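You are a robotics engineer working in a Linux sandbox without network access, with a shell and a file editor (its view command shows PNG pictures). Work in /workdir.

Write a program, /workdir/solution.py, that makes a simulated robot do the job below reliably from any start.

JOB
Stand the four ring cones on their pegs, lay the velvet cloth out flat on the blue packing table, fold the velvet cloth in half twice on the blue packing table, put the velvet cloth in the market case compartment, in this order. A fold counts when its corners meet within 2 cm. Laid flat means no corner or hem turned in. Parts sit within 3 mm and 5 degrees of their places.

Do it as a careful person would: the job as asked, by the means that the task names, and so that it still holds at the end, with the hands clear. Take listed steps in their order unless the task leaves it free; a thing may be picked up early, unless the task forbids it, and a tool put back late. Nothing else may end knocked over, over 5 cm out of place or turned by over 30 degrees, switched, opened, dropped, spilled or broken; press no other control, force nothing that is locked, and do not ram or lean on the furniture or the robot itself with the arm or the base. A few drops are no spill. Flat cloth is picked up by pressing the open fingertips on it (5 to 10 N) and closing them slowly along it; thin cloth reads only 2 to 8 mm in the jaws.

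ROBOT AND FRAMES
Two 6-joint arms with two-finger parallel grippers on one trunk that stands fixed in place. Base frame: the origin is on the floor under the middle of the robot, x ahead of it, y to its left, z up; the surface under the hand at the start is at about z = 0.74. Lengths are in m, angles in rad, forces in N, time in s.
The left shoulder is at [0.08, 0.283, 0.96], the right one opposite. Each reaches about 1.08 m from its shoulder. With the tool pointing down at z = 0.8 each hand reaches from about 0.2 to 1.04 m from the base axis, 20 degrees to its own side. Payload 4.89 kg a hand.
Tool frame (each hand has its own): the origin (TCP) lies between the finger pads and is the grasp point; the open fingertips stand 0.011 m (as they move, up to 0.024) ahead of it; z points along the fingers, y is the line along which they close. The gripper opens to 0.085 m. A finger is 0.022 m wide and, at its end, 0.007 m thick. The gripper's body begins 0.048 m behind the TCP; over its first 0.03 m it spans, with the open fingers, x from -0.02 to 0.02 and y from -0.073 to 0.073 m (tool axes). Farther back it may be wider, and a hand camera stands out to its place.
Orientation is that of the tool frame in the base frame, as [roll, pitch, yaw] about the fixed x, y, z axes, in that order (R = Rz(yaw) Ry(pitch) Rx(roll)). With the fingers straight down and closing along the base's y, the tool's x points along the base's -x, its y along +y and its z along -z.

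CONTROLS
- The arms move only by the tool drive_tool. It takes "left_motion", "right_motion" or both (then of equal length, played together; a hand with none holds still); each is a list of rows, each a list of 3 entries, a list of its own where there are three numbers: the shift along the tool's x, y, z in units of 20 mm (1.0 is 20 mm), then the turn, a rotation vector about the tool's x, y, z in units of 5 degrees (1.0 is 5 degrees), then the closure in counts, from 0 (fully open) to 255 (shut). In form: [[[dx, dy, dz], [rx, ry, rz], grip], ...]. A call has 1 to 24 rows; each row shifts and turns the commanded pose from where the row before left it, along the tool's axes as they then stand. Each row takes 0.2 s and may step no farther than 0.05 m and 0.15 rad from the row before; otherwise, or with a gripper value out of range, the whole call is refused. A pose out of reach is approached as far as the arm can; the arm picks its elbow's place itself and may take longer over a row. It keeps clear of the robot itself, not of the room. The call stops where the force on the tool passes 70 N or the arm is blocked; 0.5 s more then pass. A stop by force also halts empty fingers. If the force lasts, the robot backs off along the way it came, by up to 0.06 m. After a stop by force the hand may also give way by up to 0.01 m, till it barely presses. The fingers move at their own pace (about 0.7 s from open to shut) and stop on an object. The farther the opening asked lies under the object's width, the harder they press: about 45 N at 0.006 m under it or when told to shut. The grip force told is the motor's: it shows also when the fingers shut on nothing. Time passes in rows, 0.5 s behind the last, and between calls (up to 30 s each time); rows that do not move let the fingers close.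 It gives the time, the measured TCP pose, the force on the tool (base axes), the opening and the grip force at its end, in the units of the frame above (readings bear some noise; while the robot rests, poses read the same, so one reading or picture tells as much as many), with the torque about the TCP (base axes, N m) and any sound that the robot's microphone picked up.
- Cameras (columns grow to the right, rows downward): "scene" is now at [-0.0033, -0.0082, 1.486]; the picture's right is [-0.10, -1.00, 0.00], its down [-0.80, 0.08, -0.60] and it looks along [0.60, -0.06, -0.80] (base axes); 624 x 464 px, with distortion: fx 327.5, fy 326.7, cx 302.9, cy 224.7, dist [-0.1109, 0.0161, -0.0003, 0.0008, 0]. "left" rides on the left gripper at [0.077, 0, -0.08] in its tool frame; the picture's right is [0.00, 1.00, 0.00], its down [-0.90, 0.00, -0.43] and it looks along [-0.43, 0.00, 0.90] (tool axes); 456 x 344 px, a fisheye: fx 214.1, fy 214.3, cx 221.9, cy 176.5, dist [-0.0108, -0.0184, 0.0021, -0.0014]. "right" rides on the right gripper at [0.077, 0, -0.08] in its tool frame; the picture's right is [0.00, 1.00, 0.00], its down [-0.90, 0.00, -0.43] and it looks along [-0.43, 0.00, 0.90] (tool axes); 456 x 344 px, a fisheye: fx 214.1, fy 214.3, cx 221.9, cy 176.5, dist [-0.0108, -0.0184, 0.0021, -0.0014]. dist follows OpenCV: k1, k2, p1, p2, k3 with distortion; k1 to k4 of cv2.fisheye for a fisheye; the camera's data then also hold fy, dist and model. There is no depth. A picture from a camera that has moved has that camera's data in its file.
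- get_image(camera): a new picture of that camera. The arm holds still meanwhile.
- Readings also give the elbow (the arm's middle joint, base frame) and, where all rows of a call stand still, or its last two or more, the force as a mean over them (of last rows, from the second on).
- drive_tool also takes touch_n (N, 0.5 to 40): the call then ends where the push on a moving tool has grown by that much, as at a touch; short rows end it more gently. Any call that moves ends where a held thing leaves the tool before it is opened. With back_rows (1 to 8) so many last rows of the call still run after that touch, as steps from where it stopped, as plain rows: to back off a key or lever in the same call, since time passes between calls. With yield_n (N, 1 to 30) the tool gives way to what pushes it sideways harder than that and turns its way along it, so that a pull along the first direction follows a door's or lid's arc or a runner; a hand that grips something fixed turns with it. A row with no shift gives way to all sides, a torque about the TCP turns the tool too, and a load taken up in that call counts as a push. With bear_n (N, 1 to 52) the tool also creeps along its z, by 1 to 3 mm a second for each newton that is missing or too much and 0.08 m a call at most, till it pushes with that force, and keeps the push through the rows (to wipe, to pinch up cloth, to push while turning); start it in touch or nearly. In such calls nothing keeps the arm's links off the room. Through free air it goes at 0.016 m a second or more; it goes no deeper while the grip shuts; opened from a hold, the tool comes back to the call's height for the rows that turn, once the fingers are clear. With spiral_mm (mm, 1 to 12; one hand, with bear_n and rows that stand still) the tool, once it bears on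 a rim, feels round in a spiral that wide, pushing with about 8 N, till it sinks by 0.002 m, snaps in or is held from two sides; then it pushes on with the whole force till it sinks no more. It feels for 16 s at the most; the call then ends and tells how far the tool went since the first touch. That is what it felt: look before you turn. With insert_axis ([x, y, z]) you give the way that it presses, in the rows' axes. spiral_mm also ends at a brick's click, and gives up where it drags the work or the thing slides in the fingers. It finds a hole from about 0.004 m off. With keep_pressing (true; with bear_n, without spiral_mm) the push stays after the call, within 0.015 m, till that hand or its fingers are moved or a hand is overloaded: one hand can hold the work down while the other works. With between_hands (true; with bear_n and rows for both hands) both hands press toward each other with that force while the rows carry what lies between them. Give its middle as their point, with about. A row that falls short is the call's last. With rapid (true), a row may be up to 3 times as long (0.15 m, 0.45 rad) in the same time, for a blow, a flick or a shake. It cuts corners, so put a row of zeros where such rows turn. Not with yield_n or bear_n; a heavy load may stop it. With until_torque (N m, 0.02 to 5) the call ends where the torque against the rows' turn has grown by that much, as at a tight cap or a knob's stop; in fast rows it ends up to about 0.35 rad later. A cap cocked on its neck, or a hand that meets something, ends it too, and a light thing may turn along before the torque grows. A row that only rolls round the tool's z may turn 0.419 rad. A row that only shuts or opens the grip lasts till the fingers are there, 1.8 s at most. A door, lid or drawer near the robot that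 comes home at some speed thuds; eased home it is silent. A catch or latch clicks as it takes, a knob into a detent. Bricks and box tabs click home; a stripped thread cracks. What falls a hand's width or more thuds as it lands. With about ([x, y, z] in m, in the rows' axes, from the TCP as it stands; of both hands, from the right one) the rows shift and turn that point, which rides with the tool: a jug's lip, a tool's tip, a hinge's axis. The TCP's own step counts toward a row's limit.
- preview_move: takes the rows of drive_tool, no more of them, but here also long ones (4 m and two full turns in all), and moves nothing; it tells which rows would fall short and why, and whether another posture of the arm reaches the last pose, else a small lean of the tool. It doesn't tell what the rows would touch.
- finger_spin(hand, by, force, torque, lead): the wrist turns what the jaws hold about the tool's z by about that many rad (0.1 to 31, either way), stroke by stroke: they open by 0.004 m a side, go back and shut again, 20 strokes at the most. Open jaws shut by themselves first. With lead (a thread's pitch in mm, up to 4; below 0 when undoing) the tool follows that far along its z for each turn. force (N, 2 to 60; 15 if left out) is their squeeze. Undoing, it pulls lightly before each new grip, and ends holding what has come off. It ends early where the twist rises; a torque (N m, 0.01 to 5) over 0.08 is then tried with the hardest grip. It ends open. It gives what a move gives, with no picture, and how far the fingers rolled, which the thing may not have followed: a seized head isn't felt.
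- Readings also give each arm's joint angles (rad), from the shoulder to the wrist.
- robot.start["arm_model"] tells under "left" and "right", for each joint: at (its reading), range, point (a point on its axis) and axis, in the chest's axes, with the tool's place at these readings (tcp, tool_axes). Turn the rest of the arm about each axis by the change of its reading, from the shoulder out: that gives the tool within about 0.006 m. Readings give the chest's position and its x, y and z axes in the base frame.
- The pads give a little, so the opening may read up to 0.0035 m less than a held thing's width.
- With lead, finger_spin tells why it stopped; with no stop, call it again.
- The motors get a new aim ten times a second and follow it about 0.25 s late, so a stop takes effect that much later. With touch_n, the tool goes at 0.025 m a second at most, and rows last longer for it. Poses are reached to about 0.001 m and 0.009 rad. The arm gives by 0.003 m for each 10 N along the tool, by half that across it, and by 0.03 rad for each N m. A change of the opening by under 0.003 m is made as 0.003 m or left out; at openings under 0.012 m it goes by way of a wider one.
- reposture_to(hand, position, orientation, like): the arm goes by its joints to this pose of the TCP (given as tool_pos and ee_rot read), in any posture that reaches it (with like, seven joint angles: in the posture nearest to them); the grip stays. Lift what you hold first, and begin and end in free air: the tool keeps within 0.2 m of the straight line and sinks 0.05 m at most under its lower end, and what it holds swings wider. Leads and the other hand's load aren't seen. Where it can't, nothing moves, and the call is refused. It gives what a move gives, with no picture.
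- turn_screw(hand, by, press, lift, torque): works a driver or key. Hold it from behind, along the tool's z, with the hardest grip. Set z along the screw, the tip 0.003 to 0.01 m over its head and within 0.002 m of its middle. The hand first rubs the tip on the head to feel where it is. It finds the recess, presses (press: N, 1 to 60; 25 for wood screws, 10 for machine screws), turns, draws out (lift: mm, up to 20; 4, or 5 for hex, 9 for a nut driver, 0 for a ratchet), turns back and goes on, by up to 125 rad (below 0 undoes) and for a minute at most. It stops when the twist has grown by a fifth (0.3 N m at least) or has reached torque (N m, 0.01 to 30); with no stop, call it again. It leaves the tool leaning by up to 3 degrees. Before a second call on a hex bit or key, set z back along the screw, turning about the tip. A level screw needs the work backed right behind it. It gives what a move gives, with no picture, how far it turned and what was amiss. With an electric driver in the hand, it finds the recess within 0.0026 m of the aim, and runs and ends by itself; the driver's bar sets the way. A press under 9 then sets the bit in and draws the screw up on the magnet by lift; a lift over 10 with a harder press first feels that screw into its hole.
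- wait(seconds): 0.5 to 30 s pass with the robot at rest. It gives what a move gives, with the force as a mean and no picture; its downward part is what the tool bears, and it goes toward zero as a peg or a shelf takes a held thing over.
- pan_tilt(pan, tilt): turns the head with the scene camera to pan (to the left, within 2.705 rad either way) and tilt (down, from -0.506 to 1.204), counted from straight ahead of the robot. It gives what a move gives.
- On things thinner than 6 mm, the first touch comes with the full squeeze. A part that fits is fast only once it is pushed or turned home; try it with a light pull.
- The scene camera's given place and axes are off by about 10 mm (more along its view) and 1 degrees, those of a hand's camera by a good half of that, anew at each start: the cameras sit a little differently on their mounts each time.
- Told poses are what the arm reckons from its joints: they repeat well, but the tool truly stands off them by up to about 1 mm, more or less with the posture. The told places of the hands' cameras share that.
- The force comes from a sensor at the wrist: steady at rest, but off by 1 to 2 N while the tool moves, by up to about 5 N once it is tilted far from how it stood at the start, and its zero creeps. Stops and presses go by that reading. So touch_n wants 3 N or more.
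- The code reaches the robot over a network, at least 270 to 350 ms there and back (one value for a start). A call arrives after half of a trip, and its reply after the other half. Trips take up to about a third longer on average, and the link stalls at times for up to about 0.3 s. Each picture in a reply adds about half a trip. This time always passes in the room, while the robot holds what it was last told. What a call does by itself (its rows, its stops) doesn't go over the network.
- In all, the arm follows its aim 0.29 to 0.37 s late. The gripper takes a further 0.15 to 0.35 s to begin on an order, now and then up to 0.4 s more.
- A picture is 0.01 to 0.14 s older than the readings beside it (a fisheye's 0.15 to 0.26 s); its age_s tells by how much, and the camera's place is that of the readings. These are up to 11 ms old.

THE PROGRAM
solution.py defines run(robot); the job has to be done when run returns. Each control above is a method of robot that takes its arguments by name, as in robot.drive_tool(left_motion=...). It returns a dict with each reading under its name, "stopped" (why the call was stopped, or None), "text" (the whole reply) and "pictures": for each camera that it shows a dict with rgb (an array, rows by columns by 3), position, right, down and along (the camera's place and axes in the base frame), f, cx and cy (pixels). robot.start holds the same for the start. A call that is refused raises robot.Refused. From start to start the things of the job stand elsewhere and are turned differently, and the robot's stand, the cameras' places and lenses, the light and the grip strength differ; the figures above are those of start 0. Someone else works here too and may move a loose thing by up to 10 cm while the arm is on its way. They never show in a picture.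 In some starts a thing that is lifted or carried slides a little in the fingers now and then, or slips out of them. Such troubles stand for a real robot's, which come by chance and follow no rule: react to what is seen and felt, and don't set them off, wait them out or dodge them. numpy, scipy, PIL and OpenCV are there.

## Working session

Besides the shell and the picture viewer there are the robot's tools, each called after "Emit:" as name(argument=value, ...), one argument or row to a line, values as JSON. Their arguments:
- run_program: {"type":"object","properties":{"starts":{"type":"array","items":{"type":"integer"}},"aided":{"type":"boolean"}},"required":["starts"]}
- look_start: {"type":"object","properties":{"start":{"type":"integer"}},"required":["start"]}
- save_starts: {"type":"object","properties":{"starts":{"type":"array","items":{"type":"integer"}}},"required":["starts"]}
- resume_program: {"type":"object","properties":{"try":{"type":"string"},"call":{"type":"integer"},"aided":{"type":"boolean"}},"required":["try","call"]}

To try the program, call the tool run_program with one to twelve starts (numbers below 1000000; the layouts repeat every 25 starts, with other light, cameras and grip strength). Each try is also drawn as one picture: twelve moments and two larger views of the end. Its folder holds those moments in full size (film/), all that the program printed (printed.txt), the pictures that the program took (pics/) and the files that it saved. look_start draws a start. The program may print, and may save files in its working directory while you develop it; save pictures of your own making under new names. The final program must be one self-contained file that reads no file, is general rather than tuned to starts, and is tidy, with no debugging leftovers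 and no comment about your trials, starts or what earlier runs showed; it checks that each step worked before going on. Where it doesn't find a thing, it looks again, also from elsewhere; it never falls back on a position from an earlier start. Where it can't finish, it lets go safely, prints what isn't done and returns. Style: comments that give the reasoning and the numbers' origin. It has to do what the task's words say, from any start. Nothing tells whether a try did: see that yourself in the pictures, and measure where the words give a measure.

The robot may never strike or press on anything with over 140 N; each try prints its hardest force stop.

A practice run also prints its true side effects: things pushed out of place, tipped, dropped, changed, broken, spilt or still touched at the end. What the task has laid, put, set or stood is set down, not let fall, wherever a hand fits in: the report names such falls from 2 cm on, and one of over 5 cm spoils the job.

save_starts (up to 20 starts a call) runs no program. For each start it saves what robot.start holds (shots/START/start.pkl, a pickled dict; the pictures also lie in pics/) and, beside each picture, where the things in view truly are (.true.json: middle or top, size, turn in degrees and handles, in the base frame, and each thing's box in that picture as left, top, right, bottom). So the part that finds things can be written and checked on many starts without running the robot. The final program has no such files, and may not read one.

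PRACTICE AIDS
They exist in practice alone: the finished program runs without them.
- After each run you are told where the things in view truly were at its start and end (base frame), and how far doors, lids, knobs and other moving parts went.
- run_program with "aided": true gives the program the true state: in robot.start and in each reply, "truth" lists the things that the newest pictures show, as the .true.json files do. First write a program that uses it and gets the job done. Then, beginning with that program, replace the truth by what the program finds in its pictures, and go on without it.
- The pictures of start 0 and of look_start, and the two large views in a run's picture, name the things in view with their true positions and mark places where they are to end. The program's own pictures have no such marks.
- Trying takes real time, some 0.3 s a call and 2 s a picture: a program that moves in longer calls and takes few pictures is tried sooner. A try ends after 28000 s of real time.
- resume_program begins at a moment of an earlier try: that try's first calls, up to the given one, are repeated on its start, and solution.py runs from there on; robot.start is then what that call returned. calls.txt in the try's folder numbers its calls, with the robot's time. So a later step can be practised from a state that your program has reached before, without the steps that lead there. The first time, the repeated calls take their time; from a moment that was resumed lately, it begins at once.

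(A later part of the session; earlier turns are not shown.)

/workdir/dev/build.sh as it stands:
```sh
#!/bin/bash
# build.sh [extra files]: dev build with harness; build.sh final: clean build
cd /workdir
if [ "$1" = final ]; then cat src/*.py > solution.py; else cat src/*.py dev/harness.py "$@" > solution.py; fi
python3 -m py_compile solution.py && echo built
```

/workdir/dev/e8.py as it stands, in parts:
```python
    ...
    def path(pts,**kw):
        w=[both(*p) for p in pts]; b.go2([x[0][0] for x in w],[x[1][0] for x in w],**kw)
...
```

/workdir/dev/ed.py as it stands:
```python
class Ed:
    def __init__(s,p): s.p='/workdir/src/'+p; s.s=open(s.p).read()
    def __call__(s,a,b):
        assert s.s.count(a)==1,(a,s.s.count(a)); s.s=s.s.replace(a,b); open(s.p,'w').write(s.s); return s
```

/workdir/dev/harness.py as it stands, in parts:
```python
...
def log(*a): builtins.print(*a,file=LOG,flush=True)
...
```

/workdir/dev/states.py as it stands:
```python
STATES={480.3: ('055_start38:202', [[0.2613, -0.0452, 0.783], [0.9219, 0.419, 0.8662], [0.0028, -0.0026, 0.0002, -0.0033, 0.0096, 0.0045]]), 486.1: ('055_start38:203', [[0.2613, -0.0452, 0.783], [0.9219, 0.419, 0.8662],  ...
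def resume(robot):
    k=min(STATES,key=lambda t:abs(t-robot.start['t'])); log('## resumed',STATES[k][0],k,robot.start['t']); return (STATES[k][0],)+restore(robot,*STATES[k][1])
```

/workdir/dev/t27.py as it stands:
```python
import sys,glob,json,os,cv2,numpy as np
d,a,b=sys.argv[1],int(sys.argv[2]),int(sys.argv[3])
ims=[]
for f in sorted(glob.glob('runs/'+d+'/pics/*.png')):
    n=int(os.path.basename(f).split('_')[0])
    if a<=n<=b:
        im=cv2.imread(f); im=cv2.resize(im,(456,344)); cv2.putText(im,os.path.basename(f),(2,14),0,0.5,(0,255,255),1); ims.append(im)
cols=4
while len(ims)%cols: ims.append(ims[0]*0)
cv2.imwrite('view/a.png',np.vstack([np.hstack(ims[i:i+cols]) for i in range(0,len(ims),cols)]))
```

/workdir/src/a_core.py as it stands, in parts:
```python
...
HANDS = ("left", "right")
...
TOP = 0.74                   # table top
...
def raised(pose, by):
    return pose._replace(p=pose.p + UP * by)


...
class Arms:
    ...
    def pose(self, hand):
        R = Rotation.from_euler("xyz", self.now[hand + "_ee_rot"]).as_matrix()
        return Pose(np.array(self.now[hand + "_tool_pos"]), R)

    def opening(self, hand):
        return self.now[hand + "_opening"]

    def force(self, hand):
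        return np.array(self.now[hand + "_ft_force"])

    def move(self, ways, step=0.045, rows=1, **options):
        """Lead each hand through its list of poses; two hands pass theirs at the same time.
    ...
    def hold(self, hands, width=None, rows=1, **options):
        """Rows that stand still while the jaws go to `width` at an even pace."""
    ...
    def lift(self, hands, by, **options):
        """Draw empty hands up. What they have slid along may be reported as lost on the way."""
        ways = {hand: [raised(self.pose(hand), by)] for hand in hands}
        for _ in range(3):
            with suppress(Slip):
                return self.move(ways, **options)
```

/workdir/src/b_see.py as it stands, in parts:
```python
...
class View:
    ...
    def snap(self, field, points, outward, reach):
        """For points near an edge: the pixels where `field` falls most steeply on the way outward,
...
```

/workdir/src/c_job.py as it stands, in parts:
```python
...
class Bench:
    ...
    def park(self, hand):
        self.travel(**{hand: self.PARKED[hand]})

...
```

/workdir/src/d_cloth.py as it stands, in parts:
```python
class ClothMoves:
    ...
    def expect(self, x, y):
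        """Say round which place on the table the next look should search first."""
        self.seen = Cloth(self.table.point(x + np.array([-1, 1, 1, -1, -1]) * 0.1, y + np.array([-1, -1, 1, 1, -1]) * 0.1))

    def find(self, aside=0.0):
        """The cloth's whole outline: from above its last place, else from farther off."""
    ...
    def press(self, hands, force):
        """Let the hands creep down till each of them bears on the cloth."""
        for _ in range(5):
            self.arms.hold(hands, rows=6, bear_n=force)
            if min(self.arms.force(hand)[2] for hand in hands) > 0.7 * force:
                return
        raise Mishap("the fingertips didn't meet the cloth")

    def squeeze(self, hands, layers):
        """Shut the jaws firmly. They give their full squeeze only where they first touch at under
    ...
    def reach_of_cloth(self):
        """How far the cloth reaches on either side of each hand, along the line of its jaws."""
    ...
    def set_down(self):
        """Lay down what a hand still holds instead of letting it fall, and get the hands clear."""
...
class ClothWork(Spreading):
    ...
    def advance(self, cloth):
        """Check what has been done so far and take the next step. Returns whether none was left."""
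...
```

Emit:
run_program(
  starts=[18],
  aided=true,
)

```text
start 18: the program ran to its end; ended at 110 s after 67 calls; force stops 0; side effects: none; picture: runs/073_start18/film.png
truly, at the start (base frame, m): market case middle [0.634, 0.156, 0.756], turned -136.0 degrees; ring cone middle [0.892, 0.071, 0.786], turned 136.0 degrees; ring cone middle [0.848, 0.024, 0.786], turned 136.0 degrees; ring cone middle [0.804, -0.022, 0.786], turned 136.0 degrees; ring cone middle [0.76, -0.068, 0.786], turned 136.0 degrees; velvet cloth middle [0.949, 0.301, 0.755], its own corners [[0.97, 0.364, 0.741], [0.883, 0.323, 0.741], [0.879, 0.163, 0.741], [1.029, 0.34, 0.741]], 35% lying open; blue packing table top [0.902, 0.23, 0.74], turned 135.0 degrees; market case compartment top [0.606, 0.129, 0.746], turned -136.0 degrees; grey cone board middle [0.826, 0.001, 0.743], turned -134.0 degrees
truly, at the end (base frame, m): market case middle [0.634, 0.156, 0.756], turned -136.0 degrees; ring cone middle [0.892, 0.071, 0.786], turned 136.0 degrees; ring cone middle [0.848, 0.024, 0.786], turned 136.0 degrees; ring cone middle [0.804, -0.022, 0.786], turned 136.0 degrees; ring cone middle [0.76, -0.068, 0.786], turned 136.0 degrees; velvet cloth middle [0.949, 0.301, 0.755], its own corners [[0.97, 0.364, 0.741], [0.883, 0.323, 0.741], [0.879, 0.163, 0.741], [1.029, 0.34, 0.741]], 35% lying open; blue packing table top [0.902, 0.23, 0.74], turned 135.0 degrees; market case compartment top [0.606, 0.129, 0.746], turned -136.0 degrees; grey cone board middle [0.826, 0.001, 0.743], turned -134.0 degrees
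```

```bash
cd /workdir; dev/build.sh final; d=$(ls -d runs/* | tail -1); echo $d; grep "^##" $d/log.txt | cut -c1-1500
```

```text
built
runs/073_start18
## spread 0.611 False call 3
## pressed (0.044, -0.168, 45) [(6, np.float64(22.3)), (6, np.float64(22.3)), (6, np.float64(22.3)), (6, np.float64(22.3)), (6, np.float64(22.3))]
## text t: 15.4 | left_tool_pos: [0.5, 0.3997, 1.0502] | left_ee_rot: [-3.141, 0.0, -3.142] | left_ft_force: [0.0, 0.0, 0.2] | left_mean force: [-0.19, -0.13, 0.04] | left_wrist_torque: [-0.01, 0.01, 0.02] | left_opening: 0.085 | left_finger_force: 0.0 | left_joint angles: [-0.264, -0.147, 0.0, 1.946, 1.798, 1.571, -0.264] | left_elbow: [0.0021, 0.3972, 1.38] | right_tool_pos: [0.4104, -0.1345, 0.7623] | right_ee_rot: [-3.14, 0.003, -2.356] | right_ft_force: [-1.5, -1.2, 6.2] | right_mean force: [-1.24, -0.91, 6.22] | right_wrist_torque: [0.0, 0.07, 0.01] | right_opening: 0.0445 | right_finger_force: 0.1 | right_joint angles: [0.384, 0.377, 0.0, 2.304, 2.686, 1.571, -0.403] | right_elbow: [0.2031, -0.3548, 1.3551] | right joints allow a turn about the tool's z of: [3.316, -2.618] | chest position: [-0.0002, 0.0, 0.9601] | chest axes: [[1.0, 0.0, 0.0001], [0.0, 1.0, 0.0], [-0.0001, 0.0, 1.0]] | head pan, tilt: [-0.024, 0.899]
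## closed [(7, np.float64(24.7)), (7, np.float64(24.7)), (7, np.float64(24.7)), (7, np.float64(24.7)), (7, np.float64(24.7))]
## ready [(7, np.float64(24.6)), (7, np.float64(24.6)), (7, np.float64(24.6)), (6, np.float64(24.6)), (7, np.float64(24.6))]
## up 1 [(4, np.float64(24.6)), (4, np.float64(24.6)), (4, np.float64(24.6)), (4, np.float64(24.6)), (4, np.float64(24.6))]
## spread 0.611 False call 31
## pressed (0.044, -0.168, -135) [(6, np.float64(22.4)), (6, np.float64(22.4)), (7, np.float64(22.4)), (7, np.float64(22.4)), (6, np.float64(22.4))]
## mishap something slipped from the fingers
## spread 0.572 False call 42
## pressed (0.1, -0.168, 45) [(6, np.float64(22.3)), (6, np.float64(22.3)), (6, np.float64(22.3)), (6, np.float64(22.3)), (6, np.float64(22.3))]
## closed [(7, np.float64(24.6)), (7, np.float64(24.6)), (6, np.float64(24.6)), (7, np.float64(24.6)), (6, np.float64(24.6))]
## ready [(7, np.float64(24.5)), (7, np.float64(24.5)), (7, np.float64(24.5)), (7, np.float64(24.5)), (7, np.float64(24.5))]
## up 1 [(4, np.float64(24.5)), (4, np.float64(24.5)), (4, np.float64(24.5)), (4, np.float64(24.5)), (4, np.float64(24.5))]
## real 120 t 110.2
```

```bash
cd /workdir; cat dev/mk.py; cat dev/x17.py | head -30; grep -n "^call 15[5-9]\|^call 16[0-9]\|^call 170\|^## " runs/060_start61/log.txt | awk -F: '$1>270 && $1<345' | cut -c1-230
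```

```text
# mk.py run_start:call ... -> dev/states.py with restore args keyed by robot time
import sys,re,os,ast
S={}
if os.path.exists('dev/states.py'): exec(open('dev/states.py').read().split('\n')[0]); S=STATES
for a in sys.argv[1:]:
    run,call=a.split(':'); last=None
    for l in open('runs/%s/log.txt'%run):
        m=re.match(r'## case \[(.*?)\] table \[(.*?)\] mount \[(.*?)\]',l)
        if m: last=[[float(x) for x in m[i].split()] for i in (2,1,3)]
        m=re.match(r'call (\d+) t (\S+)',l)
        if m and int(m[1])>=int(call): S[float(m[2])]=(a,last); print(a,m[2]); break
open('dev/states.py','w').write('STATES=%r\n'%S+'''def resume(robot):
    k=min(STATES,key=lambda t:abs(t-robot.start['t'])); log('## resumed',STATES[k][0],k,robot.start['t']); return (STATES[k][0],)+restore(robot,*STATES[k][1])
''')
def dev_run(robot):
    tag,b,A,w=resume(robot); T=b.table
    w.folds=1; w.open_side=-T.x; w.expect(0.51,-0.12); b.park('right')
    old=A.opening; n=[0]
    def fake(hand):
        if w.folds==1 and not n[0] and A.width['left']==SHUT and T.local(A.pose('left').p)[1]<-0.2: n[0]=1; own('forced'); return 0.0015
        return old(hand)
    A.opening=fake
    try: w.second_fold(w.find())
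    except Mishap as m: log('##',m); w.set_down()
    w.second_fold(w.find()); w.stow(w.find()); w.find()
282:## smooth call 153 own [[311, -309, 1], [17, -312, 1], [9, -20, 1], [299, -16, 5]] open 0.98 top 0.749 
285:call 155 t 345.3 {} ([0.3637, 0.0749, 0.9652], 0.0833, 0.0, [-0.1, -0.4, -1.0]) 
287:## find call 156 own [[311, -309, 1], [17, -312, 1], [9, -20, 1], [299, -16, 5]] open 0.98 top 0.749 quad [[302, -17], [6, -17], [21, -311], [310, -307]] sides [296, 294, 289, 290] miss 0.008 area 0.0852 pic 35 box [297.0, 299
288:call 157 t 347.9 {} ([0.5132, 0.2317, 0.9646], 0.0833, 0.0, [-0.3, -0.6, -1.0]) 
290:## find call 158 own [[311, -309, 1], [17, -312, 1], [9, -20, 1], [299, -16, 5]] open 0.98 top 0.749 quad [[303, -18], [5, -18], [24, -312], [312, -309]] sides [298, 295, 288, 291] miss 0.010 area 0.0856 pic 36 box [299.0, 301
291:call 159 t 354.4 {} ([0.5537, 0.0909, 0.9534], 0.0573, 0.1, [0.4, -0.4, -0.7]) ([0.3698, -0.1743, 0.9794], 0.0573, 0.1, [0.0, 0.0, -0.1]) 
293:call 160 t 358.0 {} ([0.5708, 0.0325, 0.8261], 0.0449, 0.1, [0.5, -0.6, -0.3]) ([0.406, -0.1337, 0.8271], 0.0432, 0.1, [-0.3, 0.4, -0.1]) 
295:call 162 t 361.8 {'touch_n': 7} ([0.5689, 0.0326, 0.7709], 0.0449, 0.0, [0.2, -0.9, -0.3]) ([0.4078, -0.1343, 0.7709], 0.0432, 0.1, [-0.6, 0.1, 0.3]) 
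296:## spread 0.232 False call 162
298:call 163 t 364.9 {'bear_n': 7} ([0.5703, 0.0319, 0.763], 0.0444, 1.6, [-0.6, -0.2, 7.3]) ([0.408, -0.1339, 0.7631], 0.0437, 0.9, [-1.6, -0.2, 9.7]) 
300:## reach [153. 145. 158. 163.]
301:call 166 t 369.8 {'bear_n': 7} ([0.5696, 0.0319, 0.7655], 0.0092, 1.7, [-0.1, -1.7, 6.7]) ([0.4072, -0.1342, 0.7661], 0.0097, 0.2, [-0.3, 0.3, 1.6]) 
303:call 167 t 371.8 {} ([0.5698, 0.0316, 0.7654], 0.0044, 9.0, [-0.2, -0.6, 5.8]) ([0.4077, -0.1343, 0.7659], 0.0032, 0.3, [-0.5, 0.1, 1.5]) 
305:call 168 t 377.9 {} ([0.5698, 0.0315, 0.7654], 0.0044, 8.2, [-0.9, -0.8, 7.0]) ([0.408, -0.1341, 0.7658], 0.0021, 42.5, [0.9, 1.1, 2.5]) 
307:call 169 t 380.2 {} ([0.5695, 0.0315, 0.766], 0.0048, 2.2, [0.3, -0.8, -0.2]) ([0.4082, -0.134, 0.7653], 0.0021, 41.8, [-12.7, -3.7, 45.6]) 
309:call 170 t 381.8 {} ([0.5705, 0.0316, 0.7656], 0.0023, 41.9, [-0.4, -1.1, 1.3]) ([0.4075, -0.1343, 0.7661], 0.0021, 41.5, [0.0, 0.8, 2.2]) 
311:## reach [121. 126. 143. 146.]
314:## cloth, trying again: a hand has no cloth, or too much of it
325:## find call 179 own [[316, -302, 1], [23, -312, 1], [14, -22, 1], [303, -23, 4]] open 0.98 top 0.752 quad [[306, -23], [11, -19], [24, -310], [315, -300]] sides [295, 291, 292, 277] miss 0.017 area 0.0830 pic 42 box [291.0, 2
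338:## smooth call 185 own [[316, -304, 1], [23, -310, 1], [17, -20, 1], [306, -20, 2]] open 0.97 top 0.75 
341:## find call 187 own [[316, -304, 1], [23, -310, 1], [17, -20, 1], [306, -20, 2]] open 0.97 top 0.75 quad [[310, -20], [14, -15], [25, -309], [316, -302]] sides [296, 294, 292, 283] miss 0.013 area 0.0845 pic 43 box [294.0, 29
344:## find call 189 own [[316, -304, 1], [23, -310, 1], [17, -20, 1], [306, -20, 2]] open 0.97 top 0.75 quad [[310, -21], [13, -18], [26, -311], [318, -304]] sides [297, 293, 291, 283] miss 0.013 area 0.0846 pic 44 box [295.0, 30
```

```bash
cd /workdir; python3 dev/mk.py 060_start61:160; cat > dev/x20.py <<'E'
def dev_run(robot):
    tag,b,A,w=resume(robot); T=b.table
    poses={h:raised(A.pose(h),-0.06)._replace(width=0.044) for h in HANDS}
    for h in HANDS: A.width[h]=0.044
    def sample(tag,n=6):
        out=[]
        for _ in range(n):
            with suppress(Slip): A.hold(HANDS)
            out.append('%d/%d/%.1f'%(A.force('right')[2],A.now['right_mean force'][2],(A.pose('right').p[2]-TOP)*1000))
        log('##',tag,*out,'| left',A.force('left')[2],'o',[A.opening(h) for h in HANDS],[A.now[h+'_finger_force'] for h in HANDS])
    try:
        A.move({h:[raised(p,0.004)] for h,p in poses.items()},step=0.02,touch_n=7)
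        w.press(HANDS,7); sample('pressed',3); snap('right')
        A.hold(HANDS,0.011,rows=6,bear_n=7); sample('closed'); snap('right')
        for k in range(3):
            A.move({h:[raised(A.pose(h),0.001)] for h in HANDS}); sample('up %d'%(k+1),4)
        snap('right')
        w.squeeze(HANDS,2); sample('squeezed',3); snap('right'); w.reach_of_cloth()
    except Mishap as e: log('## mishap',e)
E
dev/build.sh dev/states.py dev/x20.py
```

```text
060_start61:160 358.0
built
```

Emit:
resume_program(
  try="060_start61",
  call=160,
  aided=true,
)

```text
start 61: the program ran to its end; ended at 428 s after 40 calls; force stops 0; side effects: velvet cloth is still touched; picture: runs/074_start61/film.png
truly, at the start (base frame, m): market case middle [0.651, 0.178, 0.756], turned -135.0 degrees; ring cone middle [0.86, 0.099, 0.786], turned 150.0 degrees; ring cone middle [0.828, 0.043, 0.786], turned 150.0 degrees; ring cone middle [0.796, -0.012, 0.786], turned 150.0 degrees; ring cone middle [0.763, -0.067, 0.786], turned 150.0 degrees; velvet cloth middle [0.949, 0.301, 0.755], its own corners [[0.97, 0.364, 0.741], [0.883, 0.323, 0.741], [0.879, 0.163, 0.741], [1.029, 0.34, 0.741]], 35% lying open; blue packing table top [0.902, 0.23, 0.74], turned 135.0 degrees; market case compartment top [0.624, 0.151, 0.746], turned -135.0 degrees; grey cone board middle [0.812, 0.016, 0.743], turned -120.0 degrees
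truly, at the end (base frame, m): market case middle [0.897, 0.428, 0.756], turned -134.0 degrees; ring cone middle [1.021, 0.444, 0.786], turned 150.0 degrees; velvet cloth middle [0.493, -0.045, 0.742], its own corners [[0.685, -0.016, 0.741], [0.49, -0.242, 0.741], [0.295, -0.059, 0.741], [0.508, 0.141, 0.746]], 87% lying open; blue packing table top [0.902, 0.23, 0.74], turned 135.0 degrees; grey cone board middle [0.812, 0.016, 0.743], turned -120.0 degrees
```

```bash
cd /workdir; dev/build.sh final; d=$(ls -d runs/* | tail -1); echo $d; grep "^##" $d/log.txt | cut -c1-400
```

```text
built
runs/074_start61
## resumed 060_start61:160 358.0 358.0
## spread 0.233 False call 1
## pressed 8/8/23.2 8/8/23.2 8/8/23.2 | left 7.2 o [0.0444, 0.0437] [1.6, 1.4]
## closed 16/6/25.4 1/6/26.3 11/7/25.8 1/6/26.4 26/6/25.5 1/6/26.0 | left 5.9 o [0.0108, 0.0099] [0.9, 0.0]
## up 1 2/6/25.5 10/10/25.4 1/9/25.8 14/10/25.3 | left 5.0 o [0.0108, 0.0099] [0.7, 0.0]
## up 2 2/7/26.0 4/7/25.6 30/7/25.3 0/7/26.0 | left 4.4 o [0.0108, 0.0099] [0.2, 0.1]
## up 3 0/0/26.8 0/0/26.8 0/0/26.8 0/0/26.8 | left 1.8 o [0.0108, 0.0099] [0.6, 0.1]
## squeezed 0/0/26.9 0/0/26.9 0/0/26.9 | left 2.0 o [0.0023, 0.0021] [41.9, 41.7]
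## reach [121. 126. 145. 145.]
## real 197 t 425.9
```

```bash
cd /workdir; python3 dev/t27.py 072_start118 812 903
```

```text
(no output)
```

View /workdir/view/a.png

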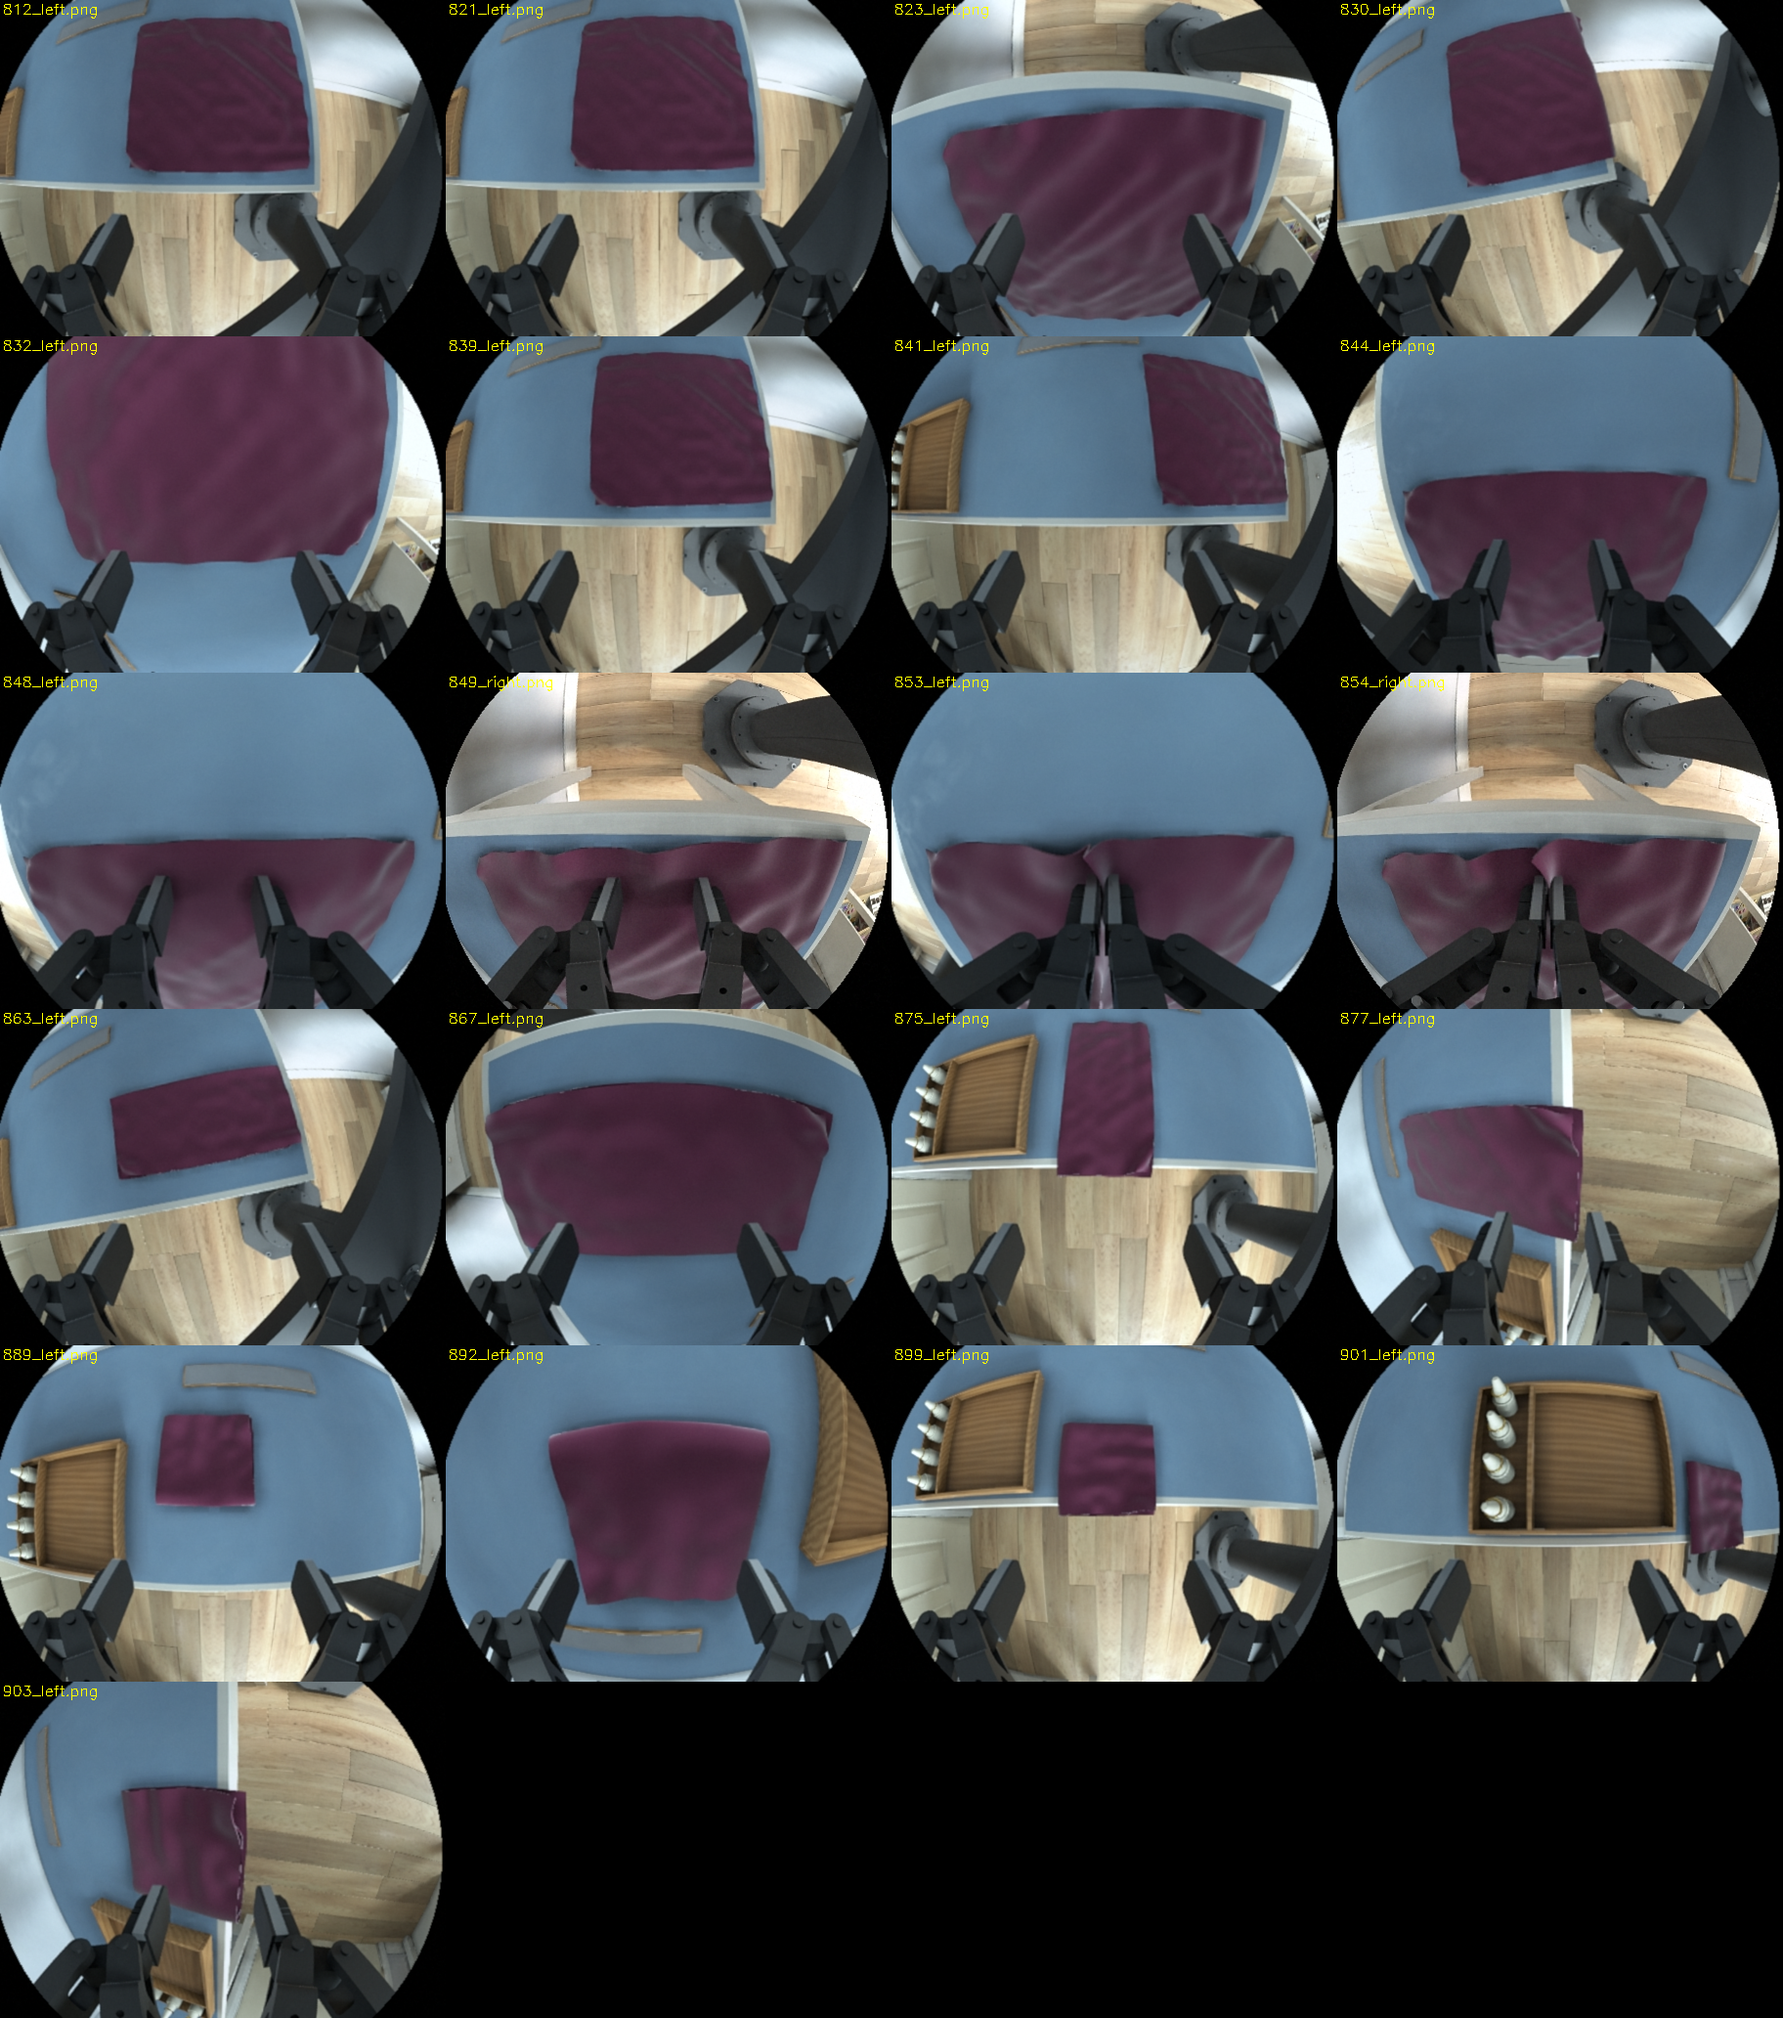

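```bash
cd /workdir; python3 - <<'E'
import sys; sys.path.insert(0,'dev')
from ed import Ed
e=Ed('d_cloth.py')
e('''        arms.hold(hands, 0.011, rows=rows, bear_n=self.PRESS)
        least, most''','''        arms.hold(hands, 0.011, rows=rows, bear_n=self.PRESS)
        if one_ridge:
            # A hand that presses with a ridge between its fingers can start to bounce, and harder as
            # they shut. The arm gives 3 mm for 10 N, so this takes the push off and no more.
            arms.lift(hands, 0.003)
        least, most''')
E
awk 'length>120{print FILENAME":"FNR": "length}' src/*.py; grep -n "one_ridge" src/d_cloth.py
cat > dev/x20.py <<'E'
def dev_run(robot):
    tag,b,A,w=resume(robot); T=b.table
    for h in HANDS: A.width[h]=0.044
    b.park('right'); w.expect(0.16,-0.16); w.strokes=1
    for _ in range(6):
        try:
            if w.folds: w.find(); break
            w.advance(w.find())
        except Mishap as m: log('##',m); w.set_down()
E
dev/build.sh dev/states.py dev/x20.py
```

```text
src/b_see.py:513: 129
src/b_see.py:529: 125
src/cc_cones.py:100: 125
src/cc_cones.py:155: 123
src/cc_cones.py:224: 122
src/cc_cones.py:292: 121
src/cc_cones.py:303: 126
src/d_cloth.py:18: 123
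src/d_cloth.py:223: 122
src/d_cloth.py:488: 124
src/d_cloth.py:515: 123
81:    def pinch(self, cloth, poses, rows, one_ridge=False):
88:        before = self.reach_of_cloth() if one_ridge else None
90:        if one_ridge:
96:        if least < self.EMPTY or one_ridge and (most > 0.006 or np.max(before - self.reach_of_cloth()) > 0.026):
built
```

Emit:
resume_program(
  try="060_start61",
  call=160,
  aided=true,
)

```text
start 61: the program ran to its end; ended at 442 s after 32 calls; force stops 0; side effects: none; picture: runs/075_start61/film.png
truly, at the start (base frame, m): market case middle [0.651, 0.178, 0.756], turned -135.0 degrees; ring cone middle [0.86, 0.099, 0.786], turned 150.0 degrees; ring cone middle [0.828, 0.043, 0.786], turned 150.0 degrees; ring cone middle [0.796, -0.012, 0.786], turned 150.0 degrees; ring cone middle [0.763, -0.067, 0.786], turned 150.0 degrees; velvet cloth middle [0.949, 0.301, 0.755], its own corners [[0.97, 0.364, 0.741], [0.883, 0.323, 0.741], [0.879, 0.163, 0.741], [1.029, 0.34, 0.741]], 35% lying open; blue packing table top [0.902, 0.23, 0.74], turned 135.0 degrees; market case compartment top [0.624, 0.151, 0.746], turned -135.0 degrees; grey cone board middle [0.812, 0.016, 0.743], turned -120.0 degrees
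truly, at the end (base frame, m): market case middle [0.897, 0.428, 0.756], turned -134.0 degrees; ring cone middle [0.909, 0.553, 0.786], turned 173.0 degrees; ring cone middle [0.947, 0.516, 0.786], turned 130.0 degrees; ring cone middle [0.984, 0.48, 0.786], turned 139.0 degrees; ring cone middle [1.021, 0.444, 0.786], turned 150.0 degrees; velvet cloth middle [0.456, -0.019, 0.742], its own corners [[0.515, 0.135, 0.741], [0.304, -0.074, 0.741], [0.302, -0.078, 0.741], [0.507, 0.129, 0.75]], 53% lying open; blue packing table top [0.902, 0.23, 0.74], turned 135.0 degrees; market case compartment top [0.869, 0.4, 0.746], turned -134.0 degrees
```

```bash
cd /workdir; dev/build.sh final; d=$(ls -d runs/* | tail -1); echo $d; grep -v "^    own" $d/log.txt | sed -E 's/\[0\.[0-9]+, -?0\.[0-9]+, (0\.[0-9]+)\]/z\1/g' | cut -c1-200
```

```text
built
runs/075_start61
## resumed 060_start61:160 358.0 358.0
call 1 t 360.6 {} ([0.2778, -0.2703, 1.0487], 0.0851, 0.0, [-0.6, 0.3, 0.1]) 
call 2 t 366.4 {} (z0.9584, 0.0688, 0.2, [0.7, -0.6, -0.8]) 
call 3 t 370.9 {} (z0.9647, 0.0851, 0.0, [1.0, -0.4, -1.2]) 
call 5 t 374.1 {} ([0.6227, 0.3653, 1.056], 0.0851, 0.1, [0.5, -0.3, -1.7]) 
call 7 t 377.5 {} (z0.9628, 0.0851, 0.1, [0.9, -0.2, -0.6]) 
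## find call 8 own [[311, -309, 1], [17, -312, 1], [9, -20, 1], [299, -16, 5]] open 0.98 top 0.749 quad [[301, -16], [5, -16], [21, -311], [309, -306]] sides [296, 295, 288, 290] miss 0.009 area 0.085
call 9 t 380.2 {} (z0.9639, 0.0851, 0.0, [0.3, -0.7, -1.1]) 
## find call 10 own [[311, -309, 1], [17, -312, 1], [9, -20, 1], [299, -16, 5]] open 0.98 top 0.749 quad [[302, -17], [4, -18], [23, -312], [312, -308]] sides [298, 294, 289, 291] miss 0.010 area 0.08
call 11 t 386.6 {} (z0.9548, 0.058, 0.1, [0.0, -0.7, -1.3]) (z0.9828, 0.0589, 0.0, [-0.9, 0.6, 0.1]) 
call 12 t 390.6 {} (z0.8271, 0.0432, 0.1, [0.3, -0.6, -1.1]) (z0.8277, 0.0437, 0.0, [-0.4, 1.2, 0.8]) 
call 14 t 394.4 {'touch_n': 7} (z0.7709, 0.0432, 0.0, [1.2, -1.0, -0.6]) (z0.7705, 0.0437, 0.1, z0.3) 
## spread 0.233 False call 14
call 15 t 396.6 {'bear_n': 7} (z0.7632, 0.0437, 1.7, [0.9, 0.1, 6.8]) (z0.7633, 0.0437, 0.7, [-1.1, -0.1, 8.9]) 
## reach [153. 148. 156. 165.]
call 18 t 407.5 {'bear_n': 7} (z0.7657, 0.0099, 1.2, [-2.6, 0.2, 10.5]) (z0.7659, 0.0092, 0.0, [-1.5, 0.4, 1.4]) 
call 19 t 408.7 {} (z0.7657, 0.0099, 0.2, [0.9, -1.3, 0.5]) (z0.7668, 0.0092, 0.0, [-1.3, 0.0, -0.4]) 
call 20 t 410.3 {} (z0.7658, 0.0028, 2.9, [0.6, -0.8, -0.5]) (z0.7667, 0.0048, 0.1, [-1.3, 0.3, -0.8]) 
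call 21 t 412.1 {} (z0.7658, 0.0021, 41.2, [0.4, -1.1, -0.7]) (z0.7667, 0.0021, 41.6, [-1.1, 0.1, -0.5]) 
## reach [138. 133. 142. 146.]
## pinch call 23 own [[312, -294, 1], [15, -295, 1], [9, -34, 1], [300, -31, 6]] open 0.91 top 0.76 o2.1 g41 o2.1 g42
call 24 t 415.9 {} (z0.9209, 0.0021, 42.0, [0.5, -1.2, -1.1]) (z0.9222, 0.0021, 42.0, [-0.6, 0.1, 0.3]) 
call 25 t 421.7 {} (z0.7733, 0.0021, 41.1, [0.3, -0.7, -0.3]) (z0.7745, 0.0021, 42.1, [-0.5, 1.0, 0.8]) 
call 26 t 424.1 {} (z0.7713, 0.0021, 42.0, [-0.1, -1.0, -0.5]) (z0.7724, 0.0021, 41.8, [-0.1, 0.8, 0.1]) 
call 27 t 425.9 {} (z0.7712, 0.04, 0.1, [-0.1, -1.1, -0.7]) (z0.7723, 0.04, 0.1, [0.2, 0.8, -0.1]) 
call 28 t 428.1 {} (z0.8496, 0.04, 0.1, [0.3, -0.7, -0.9]) (z0.85, 0.04, 0.1, [-0.9, 0.3, 0.2]) 
call 29 t 430.6 {} ([0.2792, -0.2696, 1.0506], 0.0851, 0.1, [-1.3, 0.1, 0.1]) 
## first_fold call 29 own [[311, -51, 1], [14, -48, 1], [9, -49, 1], [301, -49, 10]] open 0.53 top 0.752 GAPS [4.0, 13.0]
call 30 t 437.0 {} (z0.9588, 0.0665, 0.0, [0.8, -0.7, -0.6]) 
call 31 t 441.0 {} (z0.9651, 0.0851, 0.0, [0.6, -0.3, -1.3]) 
## find call 32 own [[311, -51, 1], [14, -48, 1], [9, -49, 1], [301, -49, 10]] open 0.53 top 0.752 quad [[309, -46], [7, -46], [12, -195], [306, -191]] sides [302, 150, 294, 145] miss 0.149 area 0.043
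## real 178 t 441.0
```

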